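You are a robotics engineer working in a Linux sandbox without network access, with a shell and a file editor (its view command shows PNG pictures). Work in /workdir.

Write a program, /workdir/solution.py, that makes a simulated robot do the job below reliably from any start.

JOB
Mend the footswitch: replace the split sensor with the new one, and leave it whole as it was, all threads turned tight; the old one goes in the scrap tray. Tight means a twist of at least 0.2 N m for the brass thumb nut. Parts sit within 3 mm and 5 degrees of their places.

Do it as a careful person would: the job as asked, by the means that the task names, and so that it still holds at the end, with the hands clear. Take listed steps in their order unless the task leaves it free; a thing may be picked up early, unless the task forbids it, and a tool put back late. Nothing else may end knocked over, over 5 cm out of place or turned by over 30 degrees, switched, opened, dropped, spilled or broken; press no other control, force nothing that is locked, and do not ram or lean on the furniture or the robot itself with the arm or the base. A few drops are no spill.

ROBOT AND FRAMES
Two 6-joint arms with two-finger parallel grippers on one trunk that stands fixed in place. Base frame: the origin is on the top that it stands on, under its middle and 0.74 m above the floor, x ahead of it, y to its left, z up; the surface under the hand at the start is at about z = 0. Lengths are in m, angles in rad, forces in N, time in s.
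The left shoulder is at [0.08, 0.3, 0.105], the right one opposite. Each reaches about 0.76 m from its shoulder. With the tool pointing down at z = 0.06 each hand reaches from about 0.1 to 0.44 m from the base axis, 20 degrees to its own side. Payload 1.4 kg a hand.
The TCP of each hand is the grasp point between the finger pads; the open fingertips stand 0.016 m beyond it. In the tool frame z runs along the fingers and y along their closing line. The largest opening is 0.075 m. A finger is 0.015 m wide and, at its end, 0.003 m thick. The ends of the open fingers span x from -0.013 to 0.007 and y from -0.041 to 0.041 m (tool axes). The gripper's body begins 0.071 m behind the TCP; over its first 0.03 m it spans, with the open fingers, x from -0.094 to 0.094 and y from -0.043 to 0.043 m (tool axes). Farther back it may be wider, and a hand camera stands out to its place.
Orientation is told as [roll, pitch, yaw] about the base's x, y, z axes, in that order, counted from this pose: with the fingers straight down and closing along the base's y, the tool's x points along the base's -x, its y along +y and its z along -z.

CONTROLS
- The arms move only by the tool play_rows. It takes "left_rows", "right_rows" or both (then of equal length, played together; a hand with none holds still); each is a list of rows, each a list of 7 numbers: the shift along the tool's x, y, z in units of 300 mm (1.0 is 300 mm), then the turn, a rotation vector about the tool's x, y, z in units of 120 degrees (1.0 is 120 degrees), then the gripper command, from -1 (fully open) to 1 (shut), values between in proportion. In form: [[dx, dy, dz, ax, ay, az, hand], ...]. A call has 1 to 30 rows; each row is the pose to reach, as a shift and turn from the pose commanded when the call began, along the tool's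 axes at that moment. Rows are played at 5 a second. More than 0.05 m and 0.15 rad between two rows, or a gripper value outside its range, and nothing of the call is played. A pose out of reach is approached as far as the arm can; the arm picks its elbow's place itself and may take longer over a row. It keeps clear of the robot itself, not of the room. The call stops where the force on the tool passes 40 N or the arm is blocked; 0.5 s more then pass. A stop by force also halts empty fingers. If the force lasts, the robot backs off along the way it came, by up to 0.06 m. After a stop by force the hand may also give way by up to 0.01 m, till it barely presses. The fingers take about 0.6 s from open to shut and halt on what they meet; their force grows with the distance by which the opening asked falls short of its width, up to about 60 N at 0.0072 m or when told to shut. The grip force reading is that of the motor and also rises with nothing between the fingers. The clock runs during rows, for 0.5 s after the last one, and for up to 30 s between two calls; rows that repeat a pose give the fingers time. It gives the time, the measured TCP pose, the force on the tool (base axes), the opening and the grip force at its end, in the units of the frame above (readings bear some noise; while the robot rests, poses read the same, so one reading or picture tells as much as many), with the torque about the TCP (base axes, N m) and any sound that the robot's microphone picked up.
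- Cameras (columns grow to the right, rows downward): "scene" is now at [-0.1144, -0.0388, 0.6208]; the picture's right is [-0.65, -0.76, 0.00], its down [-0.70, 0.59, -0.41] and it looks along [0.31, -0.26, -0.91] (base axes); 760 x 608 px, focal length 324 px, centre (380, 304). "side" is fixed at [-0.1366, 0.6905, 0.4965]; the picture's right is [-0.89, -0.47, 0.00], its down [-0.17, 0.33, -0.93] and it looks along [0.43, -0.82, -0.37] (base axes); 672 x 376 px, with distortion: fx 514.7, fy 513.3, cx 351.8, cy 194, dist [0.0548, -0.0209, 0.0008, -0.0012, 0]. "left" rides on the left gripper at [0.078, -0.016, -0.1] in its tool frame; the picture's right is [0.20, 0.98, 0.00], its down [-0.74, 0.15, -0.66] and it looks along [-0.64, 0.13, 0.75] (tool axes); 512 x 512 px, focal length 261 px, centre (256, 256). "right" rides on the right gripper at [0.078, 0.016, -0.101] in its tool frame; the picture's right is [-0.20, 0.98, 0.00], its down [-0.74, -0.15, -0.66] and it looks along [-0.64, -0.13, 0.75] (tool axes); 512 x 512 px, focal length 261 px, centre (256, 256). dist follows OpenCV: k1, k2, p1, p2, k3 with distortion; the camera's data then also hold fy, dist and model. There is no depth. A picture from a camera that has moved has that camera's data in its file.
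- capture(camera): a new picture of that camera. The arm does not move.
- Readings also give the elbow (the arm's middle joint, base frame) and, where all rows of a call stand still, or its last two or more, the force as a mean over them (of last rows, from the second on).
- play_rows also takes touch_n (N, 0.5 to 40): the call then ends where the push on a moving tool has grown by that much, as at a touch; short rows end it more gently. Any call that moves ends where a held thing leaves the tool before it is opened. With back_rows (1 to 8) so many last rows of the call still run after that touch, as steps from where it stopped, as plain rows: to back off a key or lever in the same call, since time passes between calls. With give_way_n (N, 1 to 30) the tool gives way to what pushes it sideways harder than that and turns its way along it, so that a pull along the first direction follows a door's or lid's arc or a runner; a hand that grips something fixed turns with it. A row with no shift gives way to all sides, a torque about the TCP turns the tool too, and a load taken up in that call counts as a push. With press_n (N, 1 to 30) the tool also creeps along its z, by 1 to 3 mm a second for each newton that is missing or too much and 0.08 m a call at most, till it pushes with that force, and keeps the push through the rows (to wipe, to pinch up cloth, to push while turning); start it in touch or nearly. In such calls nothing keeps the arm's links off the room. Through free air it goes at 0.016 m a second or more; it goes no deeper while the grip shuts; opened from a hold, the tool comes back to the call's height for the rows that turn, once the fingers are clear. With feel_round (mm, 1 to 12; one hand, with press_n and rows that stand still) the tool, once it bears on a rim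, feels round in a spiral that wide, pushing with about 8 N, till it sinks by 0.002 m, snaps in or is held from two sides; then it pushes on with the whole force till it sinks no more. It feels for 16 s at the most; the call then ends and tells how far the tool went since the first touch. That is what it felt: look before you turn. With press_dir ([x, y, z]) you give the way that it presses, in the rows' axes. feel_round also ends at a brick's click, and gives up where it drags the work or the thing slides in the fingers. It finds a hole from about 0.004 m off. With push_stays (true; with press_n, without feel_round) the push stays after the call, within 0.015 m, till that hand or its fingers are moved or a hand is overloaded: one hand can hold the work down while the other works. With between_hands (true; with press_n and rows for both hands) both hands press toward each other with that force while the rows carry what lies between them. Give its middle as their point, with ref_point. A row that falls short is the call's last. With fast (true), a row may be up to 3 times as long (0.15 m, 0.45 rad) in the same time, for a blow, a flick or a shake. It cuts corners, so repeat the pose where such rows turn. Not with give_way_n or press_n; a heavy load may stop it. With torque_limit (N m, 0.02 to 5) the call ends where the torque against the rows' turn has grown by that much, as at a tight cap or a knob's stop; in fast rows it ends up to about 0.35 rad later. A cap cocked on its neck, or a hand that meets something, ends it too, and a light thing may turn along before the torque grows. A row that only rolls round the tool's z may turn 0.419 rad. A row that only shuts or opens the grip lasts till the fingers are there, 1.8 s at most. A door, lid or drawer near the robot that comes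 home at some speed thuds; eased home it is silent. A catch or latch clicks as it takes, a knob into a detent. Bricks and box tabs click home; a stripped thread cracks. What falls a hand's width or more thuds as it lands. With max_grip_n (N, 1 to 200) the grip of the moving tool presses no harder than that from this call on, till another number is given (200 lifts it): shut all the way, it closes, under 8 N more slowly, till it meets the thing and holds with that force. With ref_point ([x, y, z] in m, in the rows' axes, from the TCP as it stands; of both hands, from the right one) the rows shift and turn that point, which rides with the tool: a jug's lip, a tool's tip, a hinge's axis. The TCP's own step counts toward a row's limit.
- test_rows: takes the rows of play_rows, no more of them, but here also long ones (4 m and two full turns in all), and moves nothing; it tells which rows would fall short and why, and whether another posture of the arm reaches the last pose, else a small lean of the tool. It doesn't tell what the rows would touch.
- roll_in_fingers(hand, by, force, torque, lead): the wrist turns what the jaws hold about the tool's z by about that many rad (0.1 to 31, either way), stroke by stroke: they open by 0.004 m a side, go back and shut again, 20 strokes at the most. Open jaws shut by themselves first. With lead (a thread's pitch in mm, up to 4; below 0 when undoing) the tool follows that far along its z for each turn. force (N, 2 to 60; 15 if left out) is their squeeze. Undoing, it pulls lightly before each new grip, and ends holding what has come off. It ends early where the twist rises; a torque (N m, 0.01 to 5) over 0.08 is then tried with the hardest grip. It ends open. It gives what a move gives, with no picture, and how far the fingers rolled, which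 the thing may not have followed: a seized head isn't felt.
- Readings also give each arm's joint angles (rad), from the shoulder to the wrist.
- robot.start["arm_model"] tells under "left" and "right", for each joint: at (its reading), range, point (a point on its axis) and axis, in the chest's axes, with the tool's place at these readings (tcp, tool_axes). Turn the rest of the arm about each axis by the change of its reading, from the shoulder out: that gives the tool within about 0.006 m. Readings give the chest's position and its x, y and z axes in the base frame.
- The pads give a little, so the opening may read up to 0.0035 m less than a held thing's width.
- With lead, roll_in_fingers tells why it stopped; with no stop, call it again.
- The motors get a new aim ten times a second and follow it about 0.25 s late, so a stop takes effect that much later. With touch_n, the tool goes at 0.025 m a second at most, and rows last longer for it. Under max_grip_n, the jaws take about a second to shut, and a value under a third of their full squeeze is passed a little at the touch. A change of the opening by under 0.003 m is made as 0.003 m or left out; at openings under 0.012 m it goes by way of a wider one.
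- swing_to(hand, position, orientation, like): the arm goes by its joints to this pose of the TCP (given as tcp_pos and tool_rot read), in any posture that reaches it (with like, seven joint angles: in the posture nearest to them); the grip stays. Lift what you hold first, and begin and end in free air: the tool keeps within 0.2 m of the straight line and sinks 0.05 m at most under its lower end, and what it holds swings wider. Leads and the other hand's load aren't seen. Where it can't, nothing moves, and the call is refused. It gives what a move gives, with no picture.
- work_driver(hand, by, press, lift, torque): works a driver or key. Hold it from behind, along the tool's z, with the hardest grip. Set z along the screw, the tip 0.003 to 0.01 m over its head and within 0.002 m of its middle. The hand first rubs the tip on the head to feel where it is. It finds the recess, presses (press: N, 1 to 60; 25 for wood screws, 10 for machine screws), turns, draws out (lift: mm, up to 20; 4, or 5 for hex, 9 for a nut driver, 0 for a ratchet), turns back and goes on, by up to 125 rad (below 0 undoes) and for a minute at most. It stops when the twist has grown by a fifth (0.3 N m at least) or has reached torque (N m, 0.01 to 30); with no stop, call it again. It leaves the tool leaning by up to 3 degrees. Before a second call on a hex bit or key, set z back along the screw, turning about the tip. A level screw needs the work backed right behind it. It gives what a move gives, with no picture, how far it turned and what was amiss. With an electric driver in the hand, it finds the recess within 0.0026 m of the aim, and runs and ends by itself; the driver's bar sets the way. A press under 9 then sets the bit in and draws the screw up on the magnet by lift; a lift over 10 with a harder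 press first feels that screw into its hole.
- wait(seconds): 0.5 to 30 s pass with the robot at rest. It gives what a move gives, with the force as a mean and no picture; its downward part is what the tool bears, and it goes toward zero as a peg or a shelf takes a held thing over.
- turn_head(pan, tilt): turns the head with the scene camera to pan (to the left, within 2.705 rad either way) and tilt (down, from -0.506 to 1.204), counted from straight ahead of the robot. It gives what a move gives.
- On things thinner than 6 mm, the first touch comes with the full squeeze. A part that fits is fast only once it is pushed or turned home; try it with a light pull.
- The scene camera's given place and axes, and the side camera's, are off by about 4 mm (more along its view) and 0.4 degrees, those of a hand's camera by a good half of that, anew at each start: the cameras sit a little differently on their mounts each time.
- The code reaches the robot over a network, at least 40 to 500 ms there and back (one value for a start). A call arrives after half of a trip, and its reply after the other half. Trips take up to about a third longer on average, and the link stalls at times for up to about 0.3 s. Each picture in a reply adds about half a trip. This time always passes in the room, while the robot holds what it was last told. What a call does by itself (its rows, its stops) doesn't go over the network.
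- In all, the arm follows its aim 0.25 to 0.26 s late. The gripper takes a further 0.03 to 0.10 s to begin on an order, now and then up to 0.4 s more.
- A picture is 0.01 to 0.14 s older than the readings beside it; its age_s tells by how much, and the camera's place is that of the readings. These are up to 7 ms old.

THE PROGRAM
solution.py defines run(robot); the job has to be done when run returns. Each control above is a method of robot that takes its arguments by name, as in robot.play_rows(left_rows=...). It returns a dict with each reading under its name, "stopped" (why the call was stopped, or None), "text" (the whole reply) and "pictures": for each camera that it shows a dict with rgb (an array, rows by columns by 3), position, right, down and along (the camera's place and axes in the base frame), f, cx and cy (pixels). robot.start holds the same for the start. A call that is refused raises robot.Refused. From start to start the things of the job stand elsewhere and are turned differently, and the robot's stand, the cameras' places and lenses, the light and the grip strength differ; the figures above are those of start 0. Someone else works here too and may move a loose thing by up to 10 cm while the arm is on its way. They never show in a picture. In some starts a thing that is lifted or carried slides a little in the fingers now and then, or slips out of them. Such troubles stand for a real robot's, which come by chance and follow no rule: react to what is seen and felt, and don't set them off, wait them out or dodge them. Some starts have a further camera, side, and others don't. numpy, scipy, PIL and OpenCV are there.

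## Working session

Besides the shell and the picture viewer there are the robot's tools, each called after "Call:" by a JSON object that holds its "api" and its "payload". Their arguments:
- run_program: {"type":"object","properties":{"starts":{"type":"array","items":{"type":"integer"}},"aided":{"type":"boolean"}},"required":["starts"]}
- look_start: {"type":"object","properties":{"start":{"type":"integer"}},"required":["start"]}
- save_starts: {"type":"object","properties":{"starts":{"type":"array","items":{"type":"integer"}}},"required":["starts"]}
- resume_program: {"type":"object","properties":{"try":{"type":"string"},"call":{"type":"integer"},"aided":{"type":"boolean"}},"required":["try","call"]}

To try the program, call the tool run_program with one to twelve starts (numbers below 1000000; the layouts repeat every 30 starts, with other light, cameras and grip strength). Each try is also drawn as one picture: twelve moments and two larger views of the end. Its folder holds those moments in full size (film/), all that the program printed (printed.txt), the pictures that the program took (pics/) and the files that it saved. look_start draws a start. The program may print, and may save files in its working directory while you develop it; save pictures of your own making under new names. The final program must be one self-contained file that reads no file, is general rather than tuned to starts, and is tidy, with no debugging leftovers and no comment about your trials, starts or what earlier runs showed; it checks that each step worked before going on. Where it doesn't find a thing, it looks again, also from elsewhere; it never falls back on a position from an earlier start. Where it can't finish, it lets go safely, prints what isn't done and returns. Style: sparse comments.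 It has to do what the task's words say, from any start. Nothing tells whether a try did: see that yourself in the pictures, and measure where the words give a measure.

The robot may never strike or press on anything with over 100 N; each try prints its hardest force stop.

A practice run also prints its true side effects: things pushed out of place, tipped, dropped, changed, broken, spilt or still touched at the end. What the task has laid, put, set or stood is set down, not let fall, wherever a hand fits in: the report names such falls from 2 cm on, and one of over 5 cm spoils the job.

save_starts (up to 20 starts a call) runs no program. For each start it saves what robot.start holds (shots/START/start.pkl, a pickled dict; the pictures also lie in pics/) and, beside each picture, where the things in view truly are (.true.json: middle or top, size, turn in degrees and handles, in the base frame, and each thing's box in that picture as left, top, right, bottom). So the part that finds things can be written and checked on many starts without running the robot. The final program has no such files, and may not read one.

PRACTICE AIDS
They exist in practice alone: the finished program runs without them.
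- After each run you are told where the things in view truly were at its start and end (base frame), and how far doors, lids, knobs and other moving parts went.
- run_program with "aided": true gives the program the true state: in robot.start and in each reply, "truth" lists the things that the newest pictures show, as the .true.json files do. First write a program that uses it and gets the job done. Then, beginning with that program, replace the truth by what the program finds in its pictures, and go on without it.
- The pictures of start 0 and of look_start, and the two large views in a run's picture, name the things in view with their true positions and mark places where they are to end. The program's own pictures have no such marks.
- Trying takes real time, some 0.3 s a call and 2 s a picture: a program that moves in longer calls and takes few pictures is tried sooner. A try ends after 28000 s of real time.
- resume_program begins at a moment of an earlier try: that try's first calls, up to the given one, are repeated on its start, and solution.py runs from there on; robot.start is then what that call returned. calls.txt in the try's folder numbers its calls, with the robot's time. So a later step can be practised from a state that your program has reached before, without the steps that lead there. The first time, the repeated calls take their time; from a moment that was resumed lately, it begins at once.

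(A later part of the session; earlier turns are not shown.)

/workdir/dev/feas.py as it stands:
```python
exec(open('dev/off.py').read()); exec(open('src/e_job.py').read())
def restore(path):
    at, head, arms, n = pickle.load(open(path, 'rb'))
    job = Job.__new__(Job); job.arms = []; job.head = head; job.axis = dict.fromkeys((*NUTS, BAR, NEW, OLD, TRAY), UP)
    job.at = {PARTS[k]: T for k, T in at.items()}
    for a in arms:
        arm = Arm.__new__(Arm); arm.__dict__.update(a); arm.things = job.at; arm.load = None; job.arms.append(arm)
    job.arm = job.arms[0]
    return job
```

```bash
cd /workdir; cat src/a_geo.py src/b_edges.py src/dev.py
```

```text
import contextlib
import copy
import itertools

import cv2
import numpy as np
from scipy.linalg import block_diag
from scipy.ndimage import gaussian_filter1d, map_coordinates
from scipy.spatial.transform import Rotation

inv = np.linalg.inv
norm = np.linalg.norm
DOWN = np.diag([-1.0, 1.0, -1.0])
UP = np.array([0.0, 0.0, 1.0])
CORNERS = np.array(list(itertools.product((-1, 1), (-1, 1), (0, 1))))


class Trouble(Exception):
    """A step could not be done."""


class Mishap(Trouble):
    """A step went wrong, but can be begun again."""


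# ---------------------------------------------------------------- poses

def pose(turn=None, at=(0, 0, 0)):
    T = np.eye(4)
    if turn is not None:
        T[:3, :3] = turn
    T[:3, 3] = at
    return T


def shift(x=0.0, y=0.0, z=0.0):
    return pose(None, (x, y, z))


def rodrigues(vector):
    return cv2.Rodrigues(np.array(vector, float))[0]


def level(x, y, z, yaw=0.0):
    return pose(rodrigues([0, 0, yaw]), (x, y, z))


def downward(x, y, z, yaw=0.0):
    return level(x, y, z, yaw) @ pose(DOWN)


def twist(x):
    return pose(rodrigues(x[3:]), x[:3])


def untwist(T):
    return np.r_[T[:3, 3], Rotation.from_matrix(T[:3, :3]).as_rotvec()]


def apply(T, points):
    return np.asarray(points) @ T[:3, :3].T + T[:3, 3]


def heading(T):
    """Yaw of an upright part or of a tool that points down."""
    return np.arctan2(-T[0, 1], T[1, 1])


def wrap(angle, period=2 * np.pi):
    return (angle + period / 2) % period - period / 2


def aligned(T, other):
    """T, turned end for end if that brings its heading nearer to the other's."""
    return T @ level(0, 0, 0, np.pi * (abs(wrap(heading(T) - heading(other))) > np.pi / 2))


def lean(T):
    return np.arccos(min(1.0, abs(T[2, 2])))


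def flattened(T, z):
    return level(T[0, 3], T[1, 3], z, heading(T))


def raised(T, z):
    return shift(z=z - T[2, 3]) @ T


def apart(A, B):
    return norm(A[:2, 3] - B[:2, 3])


def gap(solids, points):
    """How far points lie outside of boxes, each given by the pose of its foot, half its width and length, and its height."""
    return np.min([(abs(apply(inv(T), points) - (0, 0, height / 2)) - (x, y, height / 2)).max(-1)
                   for T, (x, y, height) in solids], axis=0)


# ---------------------------------------------------------------- pictures

def ramp(value, low, high):
    return np.clip((value - low) / (high - low), 0, 1)


def brown(r, g, b):
    """Tells what is a little redder than the wood around it."""
    wood = (r > 1.6 * b) & (r < 1.7 * g) & (g < 2.2 * b)
    if not wood.any():
        return 0 * r
    red, yellow = (ratio / np.median(ratio[wood]) for ratio in (r / g, g / b))
    return ramp(red, 1.01, 1.04) * ramp(red, 1.25, 1.15) * ramp(yellow, 1.1, 1.04) * ramp(yellow, 0.8, 0.87)


COLOURS = {
    "brown": brown,
    "blue": lambda r, g, b: ramp(b / r, 1.1, 1.5) * ramp(b / g, 1.05, 1.2),
    "red": lambda r, g, b: ramp(r / g, 1.7, 2.6) * ramp(g / b, 0.75, 0.95),
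    "yellow": lambda r, g, b: ramp(g / b, 1.9, 2.7) * ramp(g / r, 0.45, 0.6),
    "green": lambda r, g, b: ramp(g / r, 0.86, 0.96) * ramp(g / np.sqrt(r * b), 1.13, 1.22) * ramp(g / b, 1.15, 1.3)}


class Picture:
    """A camera picture with the colour channels in which the parts' edges show."""

    def __init__(self, data):
        self.f = data["f"]
        self.centre = np.array([data["cx"], data["cy"]]) - 0.5
        axes = np.array([data["right"], data["down"], data["along"]]).T
        self.pose = pose(Rotation.from_matrix(axes).as_matrix(), data["position"])
        self.rgb = np.asarray(data["rgb"], np.float32)
        self.size = np.array(self.rgb.shape[1::-1])
        self.hidden = np.zeros(self.rgb.shape[:2], np.uint8)
        r, g, b = self.planes = cv2.split(self.rgb)
        total = r + g + b + 20
        blue = ((b - r) / total > 0.1).astype(np.uint8)
        patch = cv2.morphologyEx(blue, cv2.MORPH_CLOSE, np.ones((13, 13), np.uint8))
        self.channel = {
            "blue": b - r, "patch": cv2.GaussianBlur(patch * np.float32(100), (0, 0), 1),
            "bluish": 300 * (b - r) / total, "reddish": 300 * (r - g) / total, "greenish": 300 * (g - r) / total,
            "yellowish": 300 * (g - b) / total, "light": total / 3, "dark": -self.rgb.max(2)}

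    def project(self, T, points):
        v = apply(T, points)
        return v[..., :2] / np.maximum(v[..., 2:], 1e-3) * self.f + self.centre

    def sample(self, image, u):
        return map_coordinates(image, [u[..., 1], u[..., 0]], order=1, mode="nearest")

    def shows(self, u):
        inside = ((u > 3) & (u < self.size - 4)).all(-1)
        return inside & (self.sample(self.hidden, u) == 0)

    def hull(self, T, points):
        return cv2.convexHull(np.clip(self.project(T, points), -2000, 2000).astype(np.int32))

    def cover(self, T, points, margin=5):
        """Marks the outline of these points as hidden."""
        if apply(T, points)[:, 2].min() < 0.01:
            return
        hull = self.hull(T, points)
        cv2.fillPoly(self.hidden, [hull], 255)
        cv2.polylines(self.hidden, [hull], True, 255, margin)

    def top_view(self, points, colour):
        """How much each of these places shows of a colour, and whether it is in view."""
        u = self.project(inv(self.pose), points)
        r, g, b = (self.sample(image, u) + 5 for image in self.planes)
        seen = self.shows(u)
        return COLOURS[colour](r, g, b) * seen, seen

    def find_edges(self, T, edges, reach):
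        """Looks across each point of an outline for its edge: model points, pixels, normals."""
        points, along, reach = edges.points, edges.along, reach * edges.span
        if edges.side:
            sight = inv(T)[:3, 3] - points
            facing = ((sight * np.cross(along, edges.up)).sum(1) * edges.side > 0) & (sight @ edges.up > 0)
            points, along = points[facing], along[facing]
        u = self.project(T, points)
        seen = self.shows(u)
        points, u = points[seen], u[seen]
        t = self.project(T, points + 1e-4 * along[seen]) - u
        t /= norm(t, axis=1, keepdims=True) + 1e-12
        n = np.c_[-t[:, 1], t[:, 0]]
        s = np.arange(-reach - 3, reach + 3.01, 0.5)
        grid = u[:, None] + s[None, :, None] * n[:, None]

        def fall(image):
            profile = sum(self.sample(image, grid + k * t[:, None]) for k in (-1, 0, 1)) / 3
            return -2 * gaussian_filter1d(profile, 1.4, axis=1, order=1)

        rows = np.arange(len(u))
        slope = change = norm([fall(image) for image in self.planes], axis=0)
        if edges.channel != "any":
            slope = fall(self.channel[edges.channel])
        best = np.argmax(slope[:, 6:-6] * (1 - 0.3 * (s[6:-6] / reach) ** 2), 1) + 6
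        strong = (slope[rows, best] > edges.contrast) & (slope[rows, best] >= np.maximum(slope[rows, best - 1], slope[rows, best + 1]))
        if edges.channel.endswith("ish"):
            # Blur shifts the edge of a colour ratio towards its darker side.
            slope = change
            best = np.argmax(change * (abs(s - s[best, None]) <= 2) * (1 - 0.1 * (s - s[best, None]) ** 2), 1)
        a, b, c = (slope[rows, best + k] for k in (-1, 0, 1))
        offset = s[best] + 0.5 * np.clip(0.5 * (a - c) / np.minimum(a - 2 * b + c, -1e-6), -1, 1)
        found = u + offset[:, None] * n
        good = strong & self.shows(found)
        return points[good], found[good], n[good], len(u)

    def matches(self, T, edges):
        """How many points of an outline lie on an edge."""
        points, pixels, normals, _ = self.find_edges(T, edges, 2)
        return (abs(((self.project(T, points) - pixels) * normals).sum(1)) < 0.7).sum()


class Edges:
    """Points on an outline that has more of a colour channel to its left than to its right.

    With side 1 only the stretch that faces the camera counts, with -1 the one turned away.
    An edge that cannot be mistaken is looked for span times as far as others.
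    """

    def __init__(self, corners, channel, contrast=5, side=0, step=0.003, closed=True, span=1, up=UP):
        corners = np.array(corners, float)
        points, along = [], []
        for a, b in zip(corners, np.roll(corners, -1, 0) if closed else corners[1:]):
            count = max(1, round(norm((b - a) / step)))
            points += [a + (b - a) * (k + 0.5) / count for k in range(count)]
            along += [(b - a) / norm(b - a)] * count
        self.points, self.along = np.array(points), np.array(along)
        self.channel, self.contrast, self.side, self.span, self.up = channel, contrast, side, span, up

    def clearance(self, eye, solids, begin=0.0, end=0.7):
        """How far the line from each point to the eye keeps off these solids, between two shares of its length."""
        rays = self.points[:, None] + (eye - self.points)[:, None] * np.linspace(begin, end, 60)[:, None]
        return gap(solids, rays).min(1)

    def only(self, chosen):
        part = copy.copy(self)
        part.points, part.along = self.points[chosen], self.along[chosen]
        return part


def rectangle(x0, x1, y0, y1, z):
    return [(x0, y0, z), (x1, y0, z), (x1, y1, z), (x0, y1, z)]


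def circle(radius, z, count=40, x=0.0, y=0.0):
    a = np.arange(count) * 2 * np.pi / count
    radius /= np.cos(np.pi / count)
    return np.c_[x + radius * np.cos(a), y + radius * np.sin(a), np.full(count, z)]


def silhouette(outline, height, channel, contrast=8, **options):
    """The edges of an upright solid on this outline: its top's far ones and its foot's near ones."""
    return [Edges(np.add(outline, (0, 0, height)), channel, contrast, side=-1, **options),
            Edges(outline, channel, contrast, side=1, **options)]


def box_outline(sizes, eye, channel, step):
    """The edges that bound a solid of such boxes as seen from eye, however it lies."""
    faces, solids = [], [(shift(), size) for size in sizes]
    for size, turn in itertools.product(sizes, ((0, 0, 0), (1, 0, 0), (2, 0, 0), (-1, 0, 0), (0, 1, 0), (0, -1, 0))):
        R, half = rodrigues(np.multiply(turn, np.pi / 2)), np.multiply(size, (1, 1, 0.5))
        x, y, z = abs(half @ R)
        edges = Edges(rectangle(-x, x, -y, y, z) @ R.T + half * UP, channel, 8, side=-1, step=step, up=R @ UP)
        faces.append(edges.only(edges.clearance(eye, solids, -0.25, 0.25) > -0.0003))
    return faces


def fit(picture, place, spread, stages, start=None):
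    """Fits outlines to a picture.

    place(x) is the part's pose in the camera for the unknowns x, whose prior covariance is spread;
    stages lists (outlines, reach in pixels). Gives x, its covariance, and how many points
    lie on an edge and how many were in view.
    """
    prior = inv(spread)
    x = np.zeros(len(prior)) if start is None else np.array(start, float)
    for outlines, reach in stages:
        found = [picture.find_edges(place(x), edges, reach) for edges in outlines]
        points, pixels, normals = (np.concatenate([f[k] for f in found]) for k in range(3))
        scale = max(0.4, reach / 4)

        def miss(x):
            return ((picture.project(place(x), points) - pixels) * normals).sum(1)

        r = miss(x)
        J = np.array([(miss(x + 1e-5 * d) - r) / 1e-5 for d in np.eye(len(x))]).T
        for k in range(5):
            weight = 1 / (1 + (r / (scale * (3 if k == 0 else 1))) ** 2) ** 2 / (2 * scale) ** 2
            information = J.T @ (J * weight[:, None]) + prior
            x = x - np.linalg.solve(information, J.T @ (weight * r) + prior @ x)
            r = miss(x)
    return x, inv(information), int((abs(r) < 0.7).sum()), sum(f[3] for f in found)


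def refine(picture, T, loose, stages):
    """A part's pose, fitted from T, which is off by about loose along and about its axes."""
    view = inv(picture.pose) @ T
    x, _, good, seen = fit(picture, lambda x: view @ twist(x), np.diag(np.maximum(loose, 1e-6) ** 2), stages)
    note("  refine", T @ twist(x), good, seen)  # dev
    return T @ twist(x), good / max(seen, 12)


def spot(picture, part, around, radius, yaws=None):
    """Where a part's colours fit best within radius of a place: its pose, and about the share of it that shows."""
    cell = 0.002 if radius < 0.2 else 0.004 if part.size[1] > 0.09 else 0.003
    half = int((max(part.size[:2]) + 0.025) / cell)
    count = int(radius / cell) + half
    x, y = np.meshgrid(*[np.arange(-count, count + 1) * cell] * 2, indexing="ij")
    near = (np.hypot(x, y) <= radius) * (1 - np.minimum(np.hypot(x, y), 0.1))
    kx, ky = (v[count - half:count + half + 1, count - half:count + half + 1] for v in (x, y))
    maps = []
    for colour, (_, _, z), _ in part.patches:
        points = np.stack([x, y, np.full_like(x, z)], -1) + around
        shown, seen = picture.top_view(points, colour)
        maps.append(np.float32([shown, seen | (part is OLD)]))
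    best, found = 0, None
    for yaw in part.yaws if yaws is None else yaws:
        u, v = kx * np.cos(yaw) + ky * np.sin(yaw), ky * np.cos(yaw) - kx * np.sin(yaw)
        score, area = 0, 0
        for (shown, seen), (_, middle, sizes) in zip(maps, part.patches):
            if len(sizes) == 1:
                outside = np.hypot(u, v) - sizes[0]
            else:
                outside = np.maximum(abs(u - middle[0]) - sizes[0], abs(v - middle[1]) - sizes[1])
            inside = ramp(outside, cell / 2, -cell / 2)
            around_it = ramp(outside, 0.005, 0.014) * (outside < 0.022)
            weight = 1.2 * inside + 0.3 * ramp(outside, 0.012, -0.004) - 0.5 * around_it
            score = score + cv2.filter2D(shown, -1, weight) - cv2.filter2D(seen, -1, 0.5 * inside)
            area += inside.sum()
        k = np.unravel_index(np.argmax(score * near), score.shape)
        if score[k] / area > best:
            best, found = score[k] / area, level(x[k] + around[0], y[k] + around[1], around[2], yaw)
    note("  spot", part.name, found, round(best, 2))  # dev
    return found, best

import pickle, os
np.set_printoptions(precision=2, suppress=True, linewidth=200)
KEPT = []
import builtins
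_log = open('log.txt', 'w')
def print(*a):
    builtins.print(*a, file=_log, flush=True)
    if str(a[0]).startswith(('MISHAP', 'Stopped', 'The hands')): builtins.print(*a)
def fmt(T):
    e = Rotation.from_matrix(T[:3, :3] @ (DOWN if T[2, 2] < 0 else np.eye(3))).as_euler('xyz')
    return '[%.1f %.1f %.1f|%.1f %.1f %.1f]' % (*(T[:3, 3] * 1000), *np.degrees(e))
def note(kind, *a):
    if kind == 'MISHAP':
        import traceback; print('MISHAP', *a); print(traceback.format_exc()[-500:])
    elif kind == 'play':
        s = a[0]; r = s.reply
        print('  %.0fs play' % r['time'], s.hand[0], a[1], a[2] or '', fmt(s.where()), 'aim-q', ((s.aim - s.q) * 1000).round(), 'w%.1f' % (s.width * 1000), 'F', r[s.hand + '_wrist_force'], 'M', r[s.hand + '_ft_torque'][2], 'G', r[s.hand + '_gripper_force'], r['stopped'] or '', extra(r))
    elif kind == 'sight':
        s = a[0]; print('  sight', fmt(s.where(errors=s.errors + a[1])), 'was', fmt(s.where()), a[2:])
    else:
        print(kind, *[fmt(x) if isinstance(x, np.ndarray) and x.shape == (4, 4) else x * 1000 if isinstance(x, np.ndarray) else x for x in a])
def extra(r):
    return [l for l in r['text'].split('\n') if not l.startswith(('time', 'left_', 'right_', 'chest', 'head pan', 'left joints allow', 'right joints allow'))] or ''
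def keep(arm, picture):
    n = len(KEPT); KEPT.append(n)
    os.makedirs('k', exist_ok=True)
    pickle.dump(dict(rgb=picture.rgb.astype(np.uint8), pose=picture.pose, eye=arm.eye, q=arm.q, width=arm.width, errors=arm.errors.copy(), hand=arm.hand, time=arm.reply['time'], mounted=picture.mounted, hidden=picture.hidden, f=picture.f, truth=getattr(arm.robot, 'last_truth', None), base=arm.base(), at={p.name: T for p, T in arm.things.items()}, held=arm.held, load=arm.load and arm.load.name), open('k%03d.pkl' % n, 'wb'))
    print('  pic', n, truths(arm))
def truths(arm):
    out = []
    for t in getattr(arm.robot, 'last_truth', []):
        if t['name'] in ('sensor', 'split sensor', 'red pressure bar', 'brass thumb nut', 'sensor mount') and (t['foot_top_z'][1] > 0.05 or t['tilt']):
            out.append('%s %s yaw %s tilt %s z %s' % (t['name'], t['centre'], t['yaw'], t['tilt'], t['foot_top_z']))
    return '; '.join(out)
def truth(robot, reply, name):
    return [t for t in reply['truth'] if t['name'] == name]

class Counting:
    def __init__(self, robot, n=0):
        self._r, self.n = robot, n
    def __getattr__(self, name):
        a = getattr(self._r, name)
        if not callable(a) or name == 'Refused':
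            return a
        def f(**k):
            self.n += 1
            r = a(**k)
            if 'truth' in r: self.last_truth = r['truth']
            return r
        return f
import time as _time
_T0 = _time.time()
SHORT = dict(zip(["find the footswitch", "take off the left nut", "take off the right nut", "take off the bar", "scrap the split sensor", "fit the new sensor", "put back the bar", "put back and tighten the left nut", "put back and tighten the right nut"], "survey undo0 undo1 baroff scrap new baron nut0 nut1".split()))
def checkpoint(job, name):
    name = SHORT.get(name, name)
    arms = [{k: v for k, v in a.__dict__.items() if k not in ('robot', 'things')} for a in job.arms]
    for a in arms: a['load'] = a['load'] and a['load'].name
    for a in arms: a['reply'] = {k: v for k, v in a['reply'].items() if k != 'pictures'}
    pickle.dump(({p.name: T for p, T in job.at.items()}, job.head, arms, job.robot.n), open('cp_%s.pkl' % name, 'wb'))
    print('=== checkpoint', name, 'call', job.robot.n, 'sim', max(a['reply']['time'] for a in arms), 'real %.0f' % (_time.time() - _T0))
    return name == STOP
def restore(robot, path):
    at, head, arms, n = pickle.load(open(path, 'rb'))
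    parts = {p.name: p for p in (*NUTS, BAR, NEW, OLD, TRAY)}
    job = Job.__new__(Job); job.robot = Counting(robot, n); job.arms = []; job.head = head; job.axis = dict.fromkeys((*NUTS, BAR, NEW, OLD, TRAY), UP)
    job.at = {parts[k]: T for k, T in at.items()}
    for a in arms:
        arm = Arm.__new__(Arm); arm.__dict__.update(a); arm.robot = job.robot; arm.things = job.at; arm.load = parts.get(a['load']); job.arms.append(arm)
    job.arm = job.arms[0]
    return job
def dev_begin(job, robot, steps):
    if RESUME:
        return restore(robot, '/workdir/runs/%s/cp_%s.pkl' % RESUME), steps[[SHORT[s[0]] for s in steps].index(RESUME[1]) + 1:]
    return Job(Counting(robot)), steps
DROP = ()
_play, _dropped, _rng, _step = Arm.play, set(), np.random.default_rng(), [0]
def _dropping(self, path, widths=None, **options):
    if self.load and any(d in self.load.name for d in DROP) and not options and (self.load.name, _step[0]) not in _dropped:
        a, b = self.where() @ self.held, self.where(path[-1]) @ self.held
        if min(a[2, 3], b[2, 3]) > 0.04 and apart(a, b) > 0.02:
            _dropped.add((self.load.name, _step[0]))
            near = [k for k in range(len(path)) if abs((self.where(path[k]) @ self.held)[1, 3]) < 0.22] or [0]
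            k = int(_rng.choice(near)); path = path[:k + 2]
            widths = [self.opening] * k + [self.load.width + 0.008] * (len(path) - k)
            print('DROP', self.load.name, fmt(self.where(path[k]) @ self.held))
    return _play(self, path, widths, **options)
Arm.play = _dropping
_checkpoint = checkpoint
def checkpoint(job, name):
    _step[0] += 1
    return _checkpoint(job, name)
```

View /workdir/runs/038_start178/pics/000_scene.png

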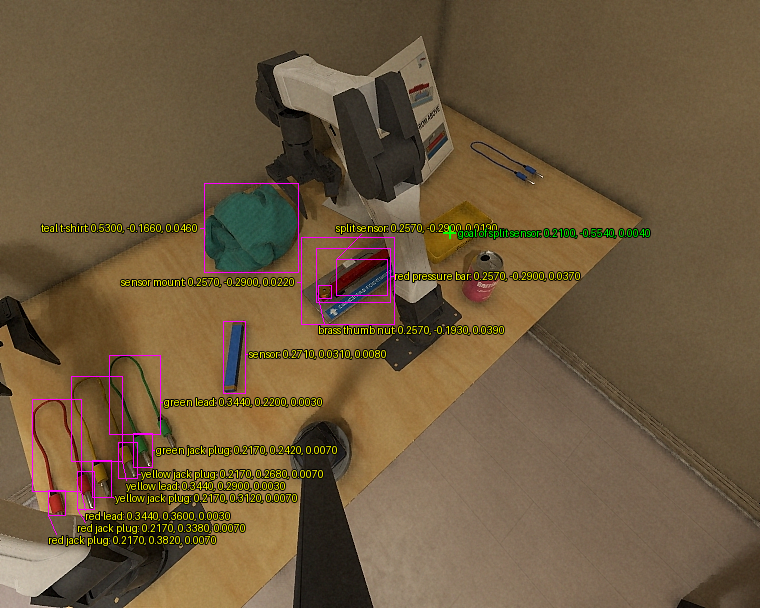

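```bash
cd /workdir; cat dev/turn.py; cat dev/sub.py; ls runs | tail -20; ls runs/038_start178/pics
```

```text
exec(open('dev/feas.py').read())
import glob
for run in ('037_start104','037_start129','037_start108'):
    job=restore('runs/%s/cp_scrap.pkl'%run); arm=job.arm
    print(run,arm.hand,arm.limits.T)
    held=inv(NEW.hold)
    for (x,y) in ((0.115,0.3),(0.135,0.3),(0.115,0.26),(0.07,0.26),(0.03,0.26),(0,0.24),(0.085,0.28)):
        for angle in (0.85,1.12):
            row=[]
            for yaw in (0,0.3,0.6,0.9,-0.3):
                c=''
                for flip in (0,np.pi):
                    place=level(x,y,0,yaw+flip); s=1 if flip==0 else -1
                    for way in (1,-1):
                        leaning=twist([0,0,0.014,0,-angle*s*way,0])@shift(z=-0.013)
                        c+=('T' if way==1 else 'A') if arm.reaches(place@inv(held)) and arm.reaches(place@leaning@inv(held)) else '.'
                row.append(c)
            print((x,y),angle,row)
def sub(f,a,b):
    f='/workdir/src/'+f+'.py'; s=open(f).read(); assert s.count(a)==1,(f,s.count(a),a); open(f,'w').write(s.replace(a,b))
def between(f,a,z,b):
    f='/workdir/src/'+f+'.py'; s=open(f).read(); assert s.count(a)==1,(f,s.count(a),a); i=s.index(a); j=s.index(z,i+1) if z else len(s); open(f,'w').write(s[:i]+b+s[j:])
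035_start163
035_start165
035_start168
035_start174
035_start179
036_start106
036_start108
036_start113
036_start119
036_start122
036_start129
036_start131
036_start144
037_start104
037_start108
037_start129
037_start131
037_start138
037_start160
038_start178
000_left.json
000_left.png
000_right.json
000_right.png
000_scene.json
000_scene.png
000_side.json
000_side.png
```

```bash
cd /workdir; ls runs/030_start113 | head -20; for r in 030_start113 031_start113 032_start113; do echo == $r; grep -n -E "MISHAP|DROP|checkpoint" runs/$r/log.txt | cut -c1-140 | head -30; done; cat dev/feas.py
```

```text
calls.txt
cp_baroff.pkl
cp_baron.pkl
cp_new.pkl
cp_nut0.pkl
cp_nut1.pkl
cp_scrap.pkl
cp_survey.pkl
cp_undo0.pkl
cp_undo1.pkl
film
film.png
k
k000.pkl
k001.pkl
k002.pkl
k003.pkl
k004.pkl
k005.pkl
k006.pkl
== 030_start113
16:=== checkpoint survey call 8 sim 16.4 real 29
99:=== checkpoint undo0 call 55 sim 112.6 real 184
220:=== checkpoint undo1 call 125 sim 251.7 real 445
456:DROP bar [67.6 52.6 60.1|-0.2 0.3 65.3]
466:MISHAP the bar had fallen over
651:MISHAP the bar slipped out
848:=== checkpoint baroff call 177 sim 353.1 real 790
909:=== checkpoint scrap call 206 sim 396.4 real 868
1010:=== checkpoint new call 238 sim 438.1 real 952
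1037:DROP bar [-2.6 -0.7 48.2|-0.3 0.1 -0.0]
1039:MISHAP the bar slipped out
1601:MISHAP the bar had fallen over
1776:MISHAP the bar does not sit in its place
2110:MISHAP the bar had fallen over
2257:MISHAP the bar does not sit in its place
2591:MISHAP the bar had fallen over
2668:=== checkpoint baron call 413 sim 705.0 real 1431
2851:=== checkpoint nut0 call 488 sim 834.0 real 1661
2960:=== checkpoint nut1 call 557 sim 956.8 real 1875
== 031_start113
16:=== checkpoint survey call 8 sim 15.2 real 23
84:=== checkpoint undo0 call 46 sim 101.7 real 158
154:=== checkpoint undo1 call 86 sim 196.1 real 291
181:DROP bar [86.7 40.9 47.6|0.2 0.2 0.0]
183:MISHAP the bar slipped out
524:MISHAP the bar had fallen over
1061:=== checkpoint baroff call 164 sim 362.0 real 774
1125:=== checkpoint scrap call 193 sim 404.7 real 830
1215:=== checkpoint new call 221 sim 442.9 real 901
1242:DROP bar [-2.6 -0.7 48.2|-0.3 0.1 0.0]
1244:MISHAP the bar slipped out
1340:=== checkpoint baron call 266 sim 485.9 real 965
1475:=== checkpoint nut0 call 333 sim 606.3 real 1150
1591:=== checkpoint nut1 call 404 sim 730.9 real 1335
== 032_start113
16:=== checkpoint survey call 8 sim 19.2 real 36
84:=== checkpoint undo0 call 46 sim 108.3 real 195
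154:=== checkpoint undo1 call 86 sim 204.1 real 357
180:DROP bar [87.4 41.6 47.7|0.4 -0.0 -0.0]
182:MISHAP the bar slipped out
523:MISHAP the bar had fallen over
787:MISHAP the bar had fallen over
839:=== checkpoint baroff call 162 sim 335.1 real 740
898:=== checkpoint scrap call 190 sim 377.2 real 825
994:=== checkpoint new call 220 sim 415.6 real 910
1022:DROP bar [-2.6 -0.7 48.2|-0.3 0.1 0.0]
1024:MISHAP the bar slipped out
1178:=== checkpoint baron call 262 sim 464.4 real 1003
1311:=== checkpoint nut0 call 327 sim 581.3 real 1242
1437:=== checkpoint nut1 call 403 sim 712.1 real 1499
exec(open('dev/off.py').read()); exec(open('src/e_job.py').read())
def restore(path):
    at, head, arms, n = pickle.load(open(path, 'rb'))
    job = Job.__new__(Job); job.arms = []; job.head = head; job.axis = dict.fromkeys((*NUTS, BAR, NEW, OLD, TRAY), UP)
    job.at = {PARTS[k]: T for k, T in at.items()}
    for a in arms:
        arm = Arm.__new__(Arm); arm.__dict__.update(a); arm.things = job.at; arm.load = None; job.arms.append(arm)
    job.arm = job.arms[0]
    return job
```

```bash
cd /workdir; for r in 031_start113 032_start113; do echo == $r; awk 'NR>=182 && NR<=1061' runs/$r/log.txt | grep -E "play|MISHAP" | cut -c1-150 | head -70; done
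```

```text
== 031_start113
  212s play l 3  [85.4 70.8 73.2|-0.1 0.1 -89.7] aim-q [-1.  8. -4. -1.  2. -6.] w20.5 F [-1.4, -0.7, 0.3] M 0.02 G 0.0  
MISHAP the bar slipped out
    self.play(path[k:k + 28], opening)
    return _play(self, path, widths, **options)
  File "solution.py", line 544, in play
  212s play l 1  [85.3 70.8 73.2|-0.2 0.1 -89.7] aim-q [-1.  7. -2. -3.  3. -5.] w33.5 F [0.1, 0.2, 0.3] M 0.0 G 0.0  
  213s play l 1  [83.6 71.8 78.7|-0.3 0.2 -89.8] aim-q [ -1.  -3. -17.   8.  -0.   1.] w33.5 F [0.4, 0.3, -0.4] M 0.02 G 0.0  
  215s play l 1  [83.9 69.9 83.9|-0.3 0.2 -90.1] aim-q [  5.   7. -12.   2.   1.  10.] w36.5 F [-1.1, 0.7, -0.6] M -0.04 G 0.1  
  221s play l 1  [100.3 53.8 85.0|0.1 0.0 -87.5] aim-q [  5.  18. -22.   8.  -1.   6.] w36.5 F [-2.4, 3.0, -0.6] M -0.03 G 0.0  
  229s play l 3  [100.8 54.4 42.0|0.2 0.0 -87.6] aim-q [-3. 20. -7. -1. -2. -3.] w36.5 F [-0.2, -0.9, 0.1] M 0.02 G 0.1  
  236s play l 2  [102.0 52.8 25.6|-0.3 -0.1 -87.2] aim-q [ 1. 10.  3. -5. -0.  4.] w36.5 F [1.1, -0.1, 0.9] M -0.02 G 0.1  
  238s play l 1  [102.7 53.1 27.2|-0.3 0.1 -87.3] aim-q [  1.   9.  11. -14.  -3.   6.] w19.2 F [-2.2, 0.0, 3.1] M -0.08 G 52.9  
  238s play l 1  [102.7 53.1 27.2|-0.3 0.1 -87.3] aim-q [  1.   9.  11. -14.  -3.   6.] w19.2 F [-0.6, 0.5, 3.5] M -0.09 G 52.7  
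  240s play l 3  [101.8 55.2 30.7|-0.6 0.6 -87.7] aim-q [  1. -14. -18.  11.   4.   3.] w18.6 F [0.4, -0.3, -1.2] M 0.02 G 53.2  
  242s play l 7  [100.3 55.1 71.8|-0.8 0.6 -87.4] aim-q [ -0.  -9. -20.   6.  -5.   7.] w18.6 F [0.2, 0.6, -2.2] M 0.0 G 53.1  
  249s play l 1  [100.1 56.9 73.7|-0.9 0.8 -87.2] aim-q [  1.  -8. -17.   8.  -0.   0.] w18.6 F [0.8, -1.8, -2.4] M -0.01 G 53.1  
  255s play l 27  [99.8 120.2 73.1|-0.2 0.4 90.0] aim-q [  1. -15.   5.  14.  -0.  16.] w18.3 F [2.4, -0.7, -1.5] M -0.11 G 52.9  
  256s play l 6  [87.9 120.7 44.4|-37.1 0.1 89.8] aim-q [ 11.   2.   8. -17.  13.  14.] w18.3 F [0.4, 0.4, 0.0] M -0.01 G 53.0  
  257s play l 1  [91.4 118.7 35.8|-38.3 0.2 89.7] aim-q [ 4. 15. 11. -2.  3. 14.] w18.1 F [-0.4, 0.9, 2.8] M 0.01 G 53.5  
  258s play l 1  [95.6 116.8 34.8|-39.2 1.1 90.0] aim-q [-4. 17. 17. 10. -3.  8.] w18.1 F [-0.5, -1.4, 4.1] M 0.02 G 52.6  
  259s play l 1  [89.6 120.9 25.6|-37.4 0.5 90.4] aim-q [-1.  9.  4. -3. -2.  2.] w31.1 F [-1.5, -0.3, -0.4] M 0.04 G 0.2  
  261s play l 6  [73.9 120.7 46.8|-37.3 0.5 90.3] aim-q [ 5. -3. -3. -5.  7.  6.] w31.1 F [0.3, 2.3, -1.1] M -0.04 G 0.1  
  262s play l 3  [73.2 122.5 81.4|-37.5 0.7 90.4] aim-q [ 2.  7. -9. -2. -1. -1.] w31.1 F [-1.2, 1.1, -1.4] M 0.05 G 0.1  
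  264s play l 6  [98.4 123.1 85.1|-0.0 -0.0 90.3] aim-q [ -4.  14. -16.   6.  -6.  -9.] w31.1 F [-1.2, -0.2, -0.7] M 0.06 G 0.1  
MISHAP the bar had fallen over
  265s play l 1  [98.7 122.8 85.1|0.3 -0.0 90.1] aim-q [-4.  7. -9. -0. -4. -5.] w38.1 F [-1.0, 0.4, -0.5] M 0.02 G 0.1  
  267s play l 1  [98.9 121.5 85.2|0.2 -0.0 89.9] aim-q [ 3.  1.  0. -8.  0. -1.] w35.1 F [0.1, 0.4, -0.4] M 0.01 G 0.1  
  280s play l 27  [90.9 156.5 86.9|-0.0 3.5 -87.3] aim-q [ 5. -9.  1.  1.  2. -6.] w35.1 F [1.7, -1.4, 0.2] M 0.08 G 0.0  
  289s play l 4  [92.5 154.8 42.4|-0.2 0.2 -87.8] aim-q [ -0.   5.  14. -14.  -7.   2.] w35.1 F [-0.8, -0.7, 1.4] M 0.04 G 0.1  
  292s play l 4  [92.1 154.1 78.7|-0.4 0.3 -87.9] aim-q [ -1. -11.  -1.  -4.   5.  -8.] w35.1 F [-0.6, 0.8, -1.0] M 0.05 G 0.0  
  292s play l 1  [88.5 166.2 79.3|0.0 4.8 -87.4] aim-q [ 0.  9. 10. -0.  4.  1.] w35.1 F [0.0, -0.2, 1.6] M 0.01 G 0.0  
  293s play l 2  [89.1 167.2 49.3|-0.2 4.8 -87.3] aim-q [-6.  3. 11. -8.  0. -7.] w35.1 F [0.6, -0.4, 0.5] M 0.03 G 0.1  
  302s play l 3  [88.5 167.2 77.6|-0.5 4.9 -87.5] aim-q [ 6. -9. -7.  2.  0.  7.] w35.1 F [1.2, 1.2, -1.1] M 0.01 G 0.1  
  303s play l 2  [90.5 126.6 84.2|-0.1 -0.1 -87.4] aim-q [ 4.  6. -9. -2. -2.  4.] w35.1 F [-2.1, 1.3, -0.7] M -0.02 G 0.0  
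  305s play l 2  [88.4 171.0 89.6|-0.3 4.4 -87.5] aim-q [ 2. -1.  3. -1.  5.  3.] w35.1 F [2.2, -2.0, 0.2] M 0.06 G 0.2  
  314s play l 3  [88.9 168.8 51.0|-0.3 4.6 -87.5] aim-q [  6.  11.   8. -10.   6.  10.] w35.1 F [-0.4, 0.4, 1.3] M -0.02 G 0.1  
  317s play l 3  [88.2 170.5 76.9|-0.7 4.8 -87.4] aim-q [ -3. -11.  -8.   2.  -4.  -4.] w35.1 F [0.2, -0.6, -0.9] M -0.04 G 0.1  
  318s play l 2  [90.1 124.7 84.3|-0.2 -0.0 -87.9] aim-q [  2.   7. -10.   4.  -3.   9.] w35.1 F [-0.9, 0.8, -0.5] M -0.01 G 0.1  
  327s play l 27  [85.9 114.7 85.3|0.2 -0.1 89.7] aim-q [ 8. -6.  8. -1. -5. 14.] w35.1 F [1.3, 0.0, -0.2] M -0.04 G 0.0  
  334s play l 3  [89.3 115.6 46.3|0.2 -1.6 92.4] aim-q [  2.  17.   4. -15.   4.  11.] w35.1 F [-0.8, 0.0, 1.0] M -0.04 G 0.0  
  342s play l 2  [91.1 113.0 32.1|0.3 -2.4 92.7] aim-q [  7.  16.   6. -13.   8.   8.] w35.1 F [-0.2, 0.7, 1.4] M -0.03 G 0.0  
  343s play l 1  [91.3 113.1 32.1|0.3 -2.5 92.7] aim-q [  6.  14.   7. -14.   6.   7.] w11.5 F [1.3, 0.8, 1.3] M -0.01 G 38.0  
  345s play l 3  [89.9 114.2 38.6|0.8 -2.5 92.8] aim-q [ -1. -11. -10.  -0.  -1.  -2.] w11.5 F [1.7, -0.2, -2.5] M 0.0 G 38.1  
  347s play l 6  [90.9 113.8 76.0|0.2 -2.5 92.5] aim-q [  7.  -8. -20.  16.   4.  11.] w11.5 F [0.2, 0.1, -1.2] M -0.02 G 37.4  
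  348s play l 1  [90.4 114.4 77.0|0.6 -2.5 92.6] aim-q [  2. -10. -14.  10.   2.   2.] w11.5 F [0.9, -0.4, -2.1] M 0.0 G 38.3  
  355s play l 28  [82.9 70.7 77.4|-0.6 0.7 -89.7] aim-q [  6. -13.   4.  -2.   4.  -7.] w11.5 F [1.7, -1.0, -1.8] M 0.06 G 38.2  
  355s play l 1  [83.9 70.1 75.6|-0.4 0.4 -89.7] aim-q [  2. -11.  10. -13.   1.  -6.] w11.5 F [1.0, -1.0, -0.9] M -0.01 G 38.7  
  358s play l 4  [82.5 70.3 34.5|-0.6 0.3 -89.8] aim-q [-4.  6.  3. -9. -0.  6.] w11.5 F [-1.3, 0.3, 0.0] M 0.02 G 38.2  
  358s play l 1  [83.2 70.2 28.6|-0.3 0.5 -90.0] aim-q [-1.  6.  2. -6.  4.  1.] w11.5 F [-0.3, 0.7, 0.7] M 0.01 G 37.7  
  359s play l 1  [83.4 69.4 27.2|-0.1 0.4 -90.0] aim-q [ -3.  11.  11. -17.  -2.  -1.] w11.5 F [0.6, -0.5, 4.5] M 0.02 G 38.0  
  360s play l 1  [83.8 68.2 27.0|-0.1 0.1 -90.0] aim-q [ -4.  11.  12. -13.   1.  -1.] w25.5 F [0.2, -0.1, 0.8] M -0.03 G 0.1  
  362s play l 5  [84.6 69.4 78.8|-0.3 0.3 -90.0] aim-q [ 10. -12.  -6.   3.   1.   5.] w25.5 F [-0.4, -0.2, -1.1] M 0.02 G 0.1  
== 032_start113
MISHAP the bar slipped out
    self.play(path[k:k + 28], opening)
    return _play(self, path, widths, **options)
  File "solution.py", line 544, in play
  219s play l 1  [84.8 71.5 72.5|0.1 0.6 -90.0] aim-q [ -4.  10. -13.   6.   1.  -5.] w33.5 F [-2.0, 0.2, -0.1] M 0.04 G 0.0  
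  220s play l 1  [84.3 71.6 78.9|-0.0 0.6 -90.1] aim-q [ -0.  -7. -11.   7.   1.   2.] w33.5 F [-0.7, -0.5, -0.8] M 0.01 G 0.0  
  222s play l 1  [83.7 69.8 81.7|-0.3 0.2 -90.0] aim-q [ -2.  -2. -19.  11.  -5.   5.] w36.5 F [0.2, 0.4, -1.1] M -0.02 G 0.1  
  230s play l 1  [98.6 55.2 84.2|-0.1 0.0 -87.7] aim-q [ -0.  17. -23.   9.   0.   4.] w36.5 F [-2.7, 2.0, -0.3] M -0.02 G 0.0  
  237s play l 3  [100.1 53.7 42.0|0.1 -0.0 -87.7] aim-q [-7. 11.  5. -5. -6. -9.] w36.5 F [0.1, -1.8, 1.4] M 0.0 G 0.1  
  244s play l 2  [99.8 56.2 26.5|0.0 0.1 -87.5] aim-q [-4. 13.  3. -6.  3. -0.] w36.5 F [-0.2, -0.2, 1.1] M 0.0 G 0.1  
  245s play l 1  [103.2 56.0 33.1|1.3 -0.1 -87.5] aim-q [ -4.  27.  12. -11. -10.  -0.] w7.0 F [-0.1, -1.0, 6.4] M -0.03 G 10.0  
  246s play l 1  [106.8 55.8 34.3|1.9 -0.1 -87.5] aim-q [ -2.  25.  19.  -9. -18.   4.] w4.6 F [0.0, -0.1, 7.4] M -0.06 G 11.2  
  247s play l 4  [104.8 57.9 39.5|1.5 0.6 -87.6] aim-q [ -1. -12. -13.   2.   2.  -5.] w4.8 F [0.4, 0.1, -1.6] M 0.02 G 12.1  
  249s play l 7  [105.9 56.6 79.4|1.5 0.2 -87.6] aim-q [  1. -13. -12.   5.  -3.   7.] w4.8 F [-0.5, 0.5, -2.3] M -0.04 G 12.8  
  254s play l 1  [104.6 57.5 80.4|1.1 0.5 -87.4] aim-q [  0.  -9. -15.   5.  -0.   0.] w4.8 F [-0.5, 0.5, -1.3] M 0.01 G 12.3  
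  255s play l 1  [103.1 30.0 81.3|1.6 0.2 -90.0] aim-q [  2.  12. -19.   3.   6.   8.] w4.8 F [-1.5, 2.2, -1.4] M -0.03 G 12.4  
  256s play l 1  [104.5 33.7 54.4|1.6 0.3 -89.3] aim-q [ 1. 15. -8. -5. -1.  5.] w4.8 F [1.8, -1.5, -0.8] M -0.05 G 12.5  
  257s play l 1  [104.3 31.7 43.1|1.6 0.2 -89.7] aim-q [ 7. 13. -3. -7.  1.  3.] w4.8 F [0.2, -0.2, 0.1] M -0.02 G 12.7  
  258s play l 1  [104.7 30.9 37.2|1.7 0.1 -89.7] aim-q [ 7. 12. -1. -6.  1.  7.] w4.8 F [0.9, 0.3, -0.7] M -0.02 G 12.2  
  259s play l 1  [104.4 31.2 35.0|1.8 0.2 -89.5] aim-q [  1.  16.   5. -16.  -1.   4.] w4.8 F [-1.6, 1.4, 0.6] M -0.08 G 12.6  
  260s play l 1  [103.7 31.7 31.7|1.5 0.3 -89.4] aim-q [ 1. 11. -2. -8.  0.  2.] w24.8 F [-0.9, 0.9, 0.7] M -0.02 G 0.2  
  261s play l 5  [102.7 33.3 78.2|1.2 0.6 -89.5] aim-q [  1.  -8. -14.   4.   1.  -3.] w24.8 F [-0.5, -1.4, -1.2] M -0.02 G 0.0  
  262s play l 1  [99.4 28.5 85.4|0.1 -0.2 -90.1] aim-q [  6.  14. -16.  10.  -4.  -4.] w24.8 F [-0.9, 2.0, 0.3] M 0.02 G 0.0  
MISHAP the bar had fallen over
  263s play l 1  [99.7 27.9 86.0|-0.1 -0.0 -90.2] aim-q [ 5.  7. -5.  1. -3. -3.] w37.8 F [0.0, 0.7, -0.9] M 0.0 G 0.0  
  264s play l 1  [100.1 28.5 85.3|0.1 0.1 -89.8] aim-q [ 0.  1.  6. -4.  3.  2.] w34.8 F [0.8, -0.1, 0.4] M -0.01 G 0.0  
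  273s play l 3  [94.5 30.6 42.1|-0.0 0.1 -89.5] aim-q [  5.   9.   9. -10.  -6.   6.] w34.8 F [-1.1, 1.8, 0.0] M -0.06 G 0.1  
  280s play l 2  [95.8 30.7 26.4|-0.0 0.2 -90.0] aim-q [  7.   7.  10. -10.   3.   6.] w34.8 F [0.6, -1.0, 0.9] M -0.02 G 0.0  
  281s play l 1  [96.3 30.8 27.5|0.5 0.1 -89.9] aim-q [ 6. 14.  5. -4. -2.  3.] w19.3 F [0.3, 1.0, 5.1] M -0.03 G 53.0  
  282s play l 1  [96.3 30.8 27.5|0.5 0.1 -89.9] aim-q [ 6. 14.  5. -4. -2.  3.] w19.3 F [0.4, 0.1, 4.0] M -0.02 G 53.3  
  283s play l 3  [97.0 33.6 31.8|0.2 0.5 -89.7] aim-q [  1. -14. -14.   9.  -1.  -2.] w18.3 F [-0.2, -0.1, -1.8] M 0.0 G 53.1  
  285s play l 7  [95.8 32.6 70.1|-0.0 0.6 -90.0] aim-q [  8. -16. -18.  11.  -0.   9.] w18.3 F [0.7, -0.2, -1.4] M 0.0 G 53.1  
  293s play l 4  [96.6 33.5 123.5|-0.2 0.8 -89.8] aim-q [-1.  4. -9.  5. -1. -4.] w18.3 F [-2.1, 1.5, -1.5] M 0.03 G 53.9  
  299s play l 28  [98.1 123.8 123.1|1.2 -1.2 90.0] aim-q [ -3. -11.   4.  -2.  -8.   4.] w18.3 F [0.9, -0.7, -1.7] M -0.02 G 53.1  
  301s play l 4  [96.2 123.8 70.1|0.9 -1.2 89.5] aim-q [ 6. 12. -1. -9.  1.  1.] w18.3 F [1.1, -0.6, -0.5] M 0.05 G 53.6  
  302s play l 6  [89.0 123.8 38.0|-35.4 -1.3 90.2] aim-q [  7.  -7.   5. -26.   9.   8.] w18.3 F [1.4, -0.6, 1.2] M -0.03 G 52.9  
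  303s play l 1  [91.0 123.4 28.8|-36.3 -0.8 90.4] aim-q [  2.  15.   3. -16.   8.   4.] w18.3 F [-1.0, 0.7, 0.8] M 0.0 G 52.7  
  304s play l 1  [95.1 121.1 28.1|-37.5 -0.7 90.6] aim-q [-0. 18. 12. -9. -3. -5.] w18.3 F [-0.9, 1.5, 3.7] M -0.04 G 52.7  
  305s play l 1  [94.0 121.9 25.1|-37.1 -0.9 90.3] aim-q [ 3. 11.  7. -3.  0.  1.] w31.3 F [-0.3, 0.1, 0.6] M 0.02 G 0.0  
  307s play l 6  [77.4 121.4 44.6|-36.9 -1.0 90.2] aim-q [ 3. -4. -7. -3.  6.  5.] w31.3 F [-0.2, 0.9, -1.7] M -0.01 G 0.1  
  308s play l 3  [77.8 122.5 80.4|-37.0 -1.0 90.2] aim-q [ 0. -3. -9.  6. -3.  1.] w31.3 F [0.1, 0.5, -1.7] M 0.01 G 0.0  
  310s play l 6  [100.2 122.2 85.8|0.0 -0.0 90.4] aim-q [ -5.   7.  -6.   3.  -6. -12.] w31.3 F [-1.5, 0.1, -0.5] M 0.03 G 0.0  
MISHAP the bar had fallen over
  311s play l 1  [100.0 122.4 85.6|0.2 0.2 90.0] aim-q [-2.  5. -5.  1. -1. -1.] w38.3 F [-1.4, 0.0, -0.1] M -0.01 G 0.0  
  312s play l 1  [100.3 121.8 85.8|-0.0 0.2 89.9] aim-q [ 7. -7. 10. -6.  8.  9.] w35.3 F [2.0, 0.1, 0.8] M -0.03 G 0.0  
  314s play l 3  [95.8 121.0 39.8|0.2 -0.0 90.4] aim-q [-0.  8.  1. -3.  6.  8.] w35.3 F [1.7, 0.3, 0.4] M -0.04 G 0.1  
  316s play l 2  [96.8 122.1 24.3|0.4 0.0 90.8] aim-q [-4.  8.  1. -4. -3. -2.] w35.3 F [0.2, -0.1, -0.2] M -0.01 G 0.1  
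  317s play l 1  [97.2 122.2 24.1|0.3 0.0 90.8] aim-q [-4.  7.  1. -3. -3. -3.] w11.5 F [0.5, -0.5, 0.7] M -0.02 G 37.3  
  319s play l 2  [93.3 120.7 29.0|0.9 -0.2 90.3] aim-q [ -1. -13. -14.   4.  -1.  -0.] w11.5 F [-1.1, 1.8, -2.1] M -0.03 G 36.9  
  321s play l 7  [94.7 123.3 69.7|0.7 -0.2 91.0] aim-q [ -1.  -7. -18.   6.  -1.  -1.] w11.5 F [0.3, 0.4, -3.1] M 0.01 G 36.8  
  322s play l 1  [93.2 123.7 71.2|0.9 -0.2 90.7] aim-q [  1.  -6. -16.   7.   1.   3.] w11.5 F [0.6, 0.3, -1.4] M 0.02 G 36.6  
  328s play l 28  [82.8 69.0 68.8|-0.6 0.4 -89.9] aim-q [  3. -12.  -3.   8.   9.  -5.] w11.5 F [0.1, -0.1, -1.4] M 0.06 G 36.9  
  330s play l 4  [85.8 72.1 31.4|-0.5 -1.7 -89.6] aim-q [ 3. -2.  5. -4. -5. -1.] w11.5 F [0.1, 0.5, -0.3] M 0.0 G 37.1  
  331s play l 1  [85.1 69.9 27.6|-0.2 -2.0 -89.9] aim-q [ 8. -2.  7. -5.  0.  8.] w11.5 F [0.1, 1.0, -0.4] M -0.04 G 37.1  
  332s play l 1  [85.2 70.1 25.8|-0.2 -2.1 -89.9] aim-q [  9.  11.  13. -17.   2.   9.] w11.5 F [0.2, 0.8, 4.2] M 0.0 G 37.2  
  333s play l 1  [84.5 69.9 21.9|-0.2 -1.9 -90.0] aim-q [ 6.  5.  4. -4. -1.  8.] w24.5 F [0.5, -0.5, 3.2] M -0.01 G 0.0  
  335s play l 6  [84.2 71.2 78.8|-0.5 -1.6 -89.8] aim-q [ -3. -11.  -8.   1.   0.  -6.] w24.5 F [0.1, -0.3, -0.6] M 0.0 G 0.0  
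  340s play l 17  [49.4 308.9 123.5|0.4 0.2 17.0] aim-q [  0.   4. -10.   8.  -1.  12.] w24.5 F [-0.7, -1.4, -1.0] M -0.04 G 0.0  
  341s play r 5  [55.8 -429.9 124.1|-0.2 0.2 -17.4] aim-q [-3. -9.  5. -3.  2. -7.] w75.0 F [1.6, -0.2, -0.4] M -0.04 G 0.0  
  345s play r 13  [-29.8 -60.4 124.8|0.4 -0.2 67.5] aim-q [ -3.  19. -24.  13.   2.  -6.] w75.0 F [0.3, -1.2, -0.5] M -0.05 G 0.0  
  349s play r 9  [-26.0 -61.0 98.2|0.1 0.2 118.8] aim-q [ 4. -7. -1. -0.  3. -4.] w75.0 F [0.6, 4.0, 1.2] M -0.02 G 0.1  
  353s play r 16  [-24.1 -60.5 98.0|-0.2 0.3 15.6] aim-q [ -2. -15.   8.  -4.   5.  11.] w75.0 F [1.0, 2.0, 1.7] M 0.0 G 0.1  
  357s play r 12  [-1.4 -0.6 91.7|0.1 0.2 90.3] aim-q [ 2.  8.  1. -9.  5. -4.] w44.0 F [-2.3, -5.2, -1.0] M -0.04 G 0.2  
  359s play r 3  [-2.5 -1.9 49.3|0.3 0.1 90.8] aim-q [ 2. 16. -7. -3. -1.  1.] w44.0 F [0.0, 0.6, 0.2] M 0.04 G 0.0  
  361s play r 1  [-2.4 -2.0 40.9|-0.3 5.1 89.2] aim-q [ 3. 14. -9. -1.  5.  8.] w44.0 F [-0.1, -5.0, -0.6] M 0.08 G 0.0  
  362s play r 1  [-1.3 -1.2 41.4|-0.9 5.0 89.3] aim-q [ 2. 13. -6.  1. -3.  8.] w18.4 F [-0.4, -0.2, 1.9] M 0.0 G 25.6  
  364s play r 3  [0.3 -1.6 45.0|-0.8 5.1 89.4] aim-q [  3. -11. -16.  13.   5.  -1.] w18.4 F [-0.7, -2.6, -2.2] M -0.04 G 25.8  
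  366s play r 4  [-3.3 -0.5 73.6|-0.8 5.0 89.5] aim-q [ -0.   8. -22.  15.  -4.   4.] w18.4 F [0.3, -2.2, -1.6] M 0.0 G 25.1  
  367s play r 1  [-3.0 0.1 77.3|-0.8 4.7 89.5] aim-q [ 1.  2. -8.  8.  0.  1.] w18.4 F [1.5, 1.9, -0.4] M 0.02 G 25.3  
  370s play r 10  [-0.9 -286.5 75.9|0.1 -0.7 101.7] aim-q [ 5.  2. -3.  6. -1.  4.] w18.4 F [0.5, 0.8, -0.6] M -0.02 G 25.0  
```

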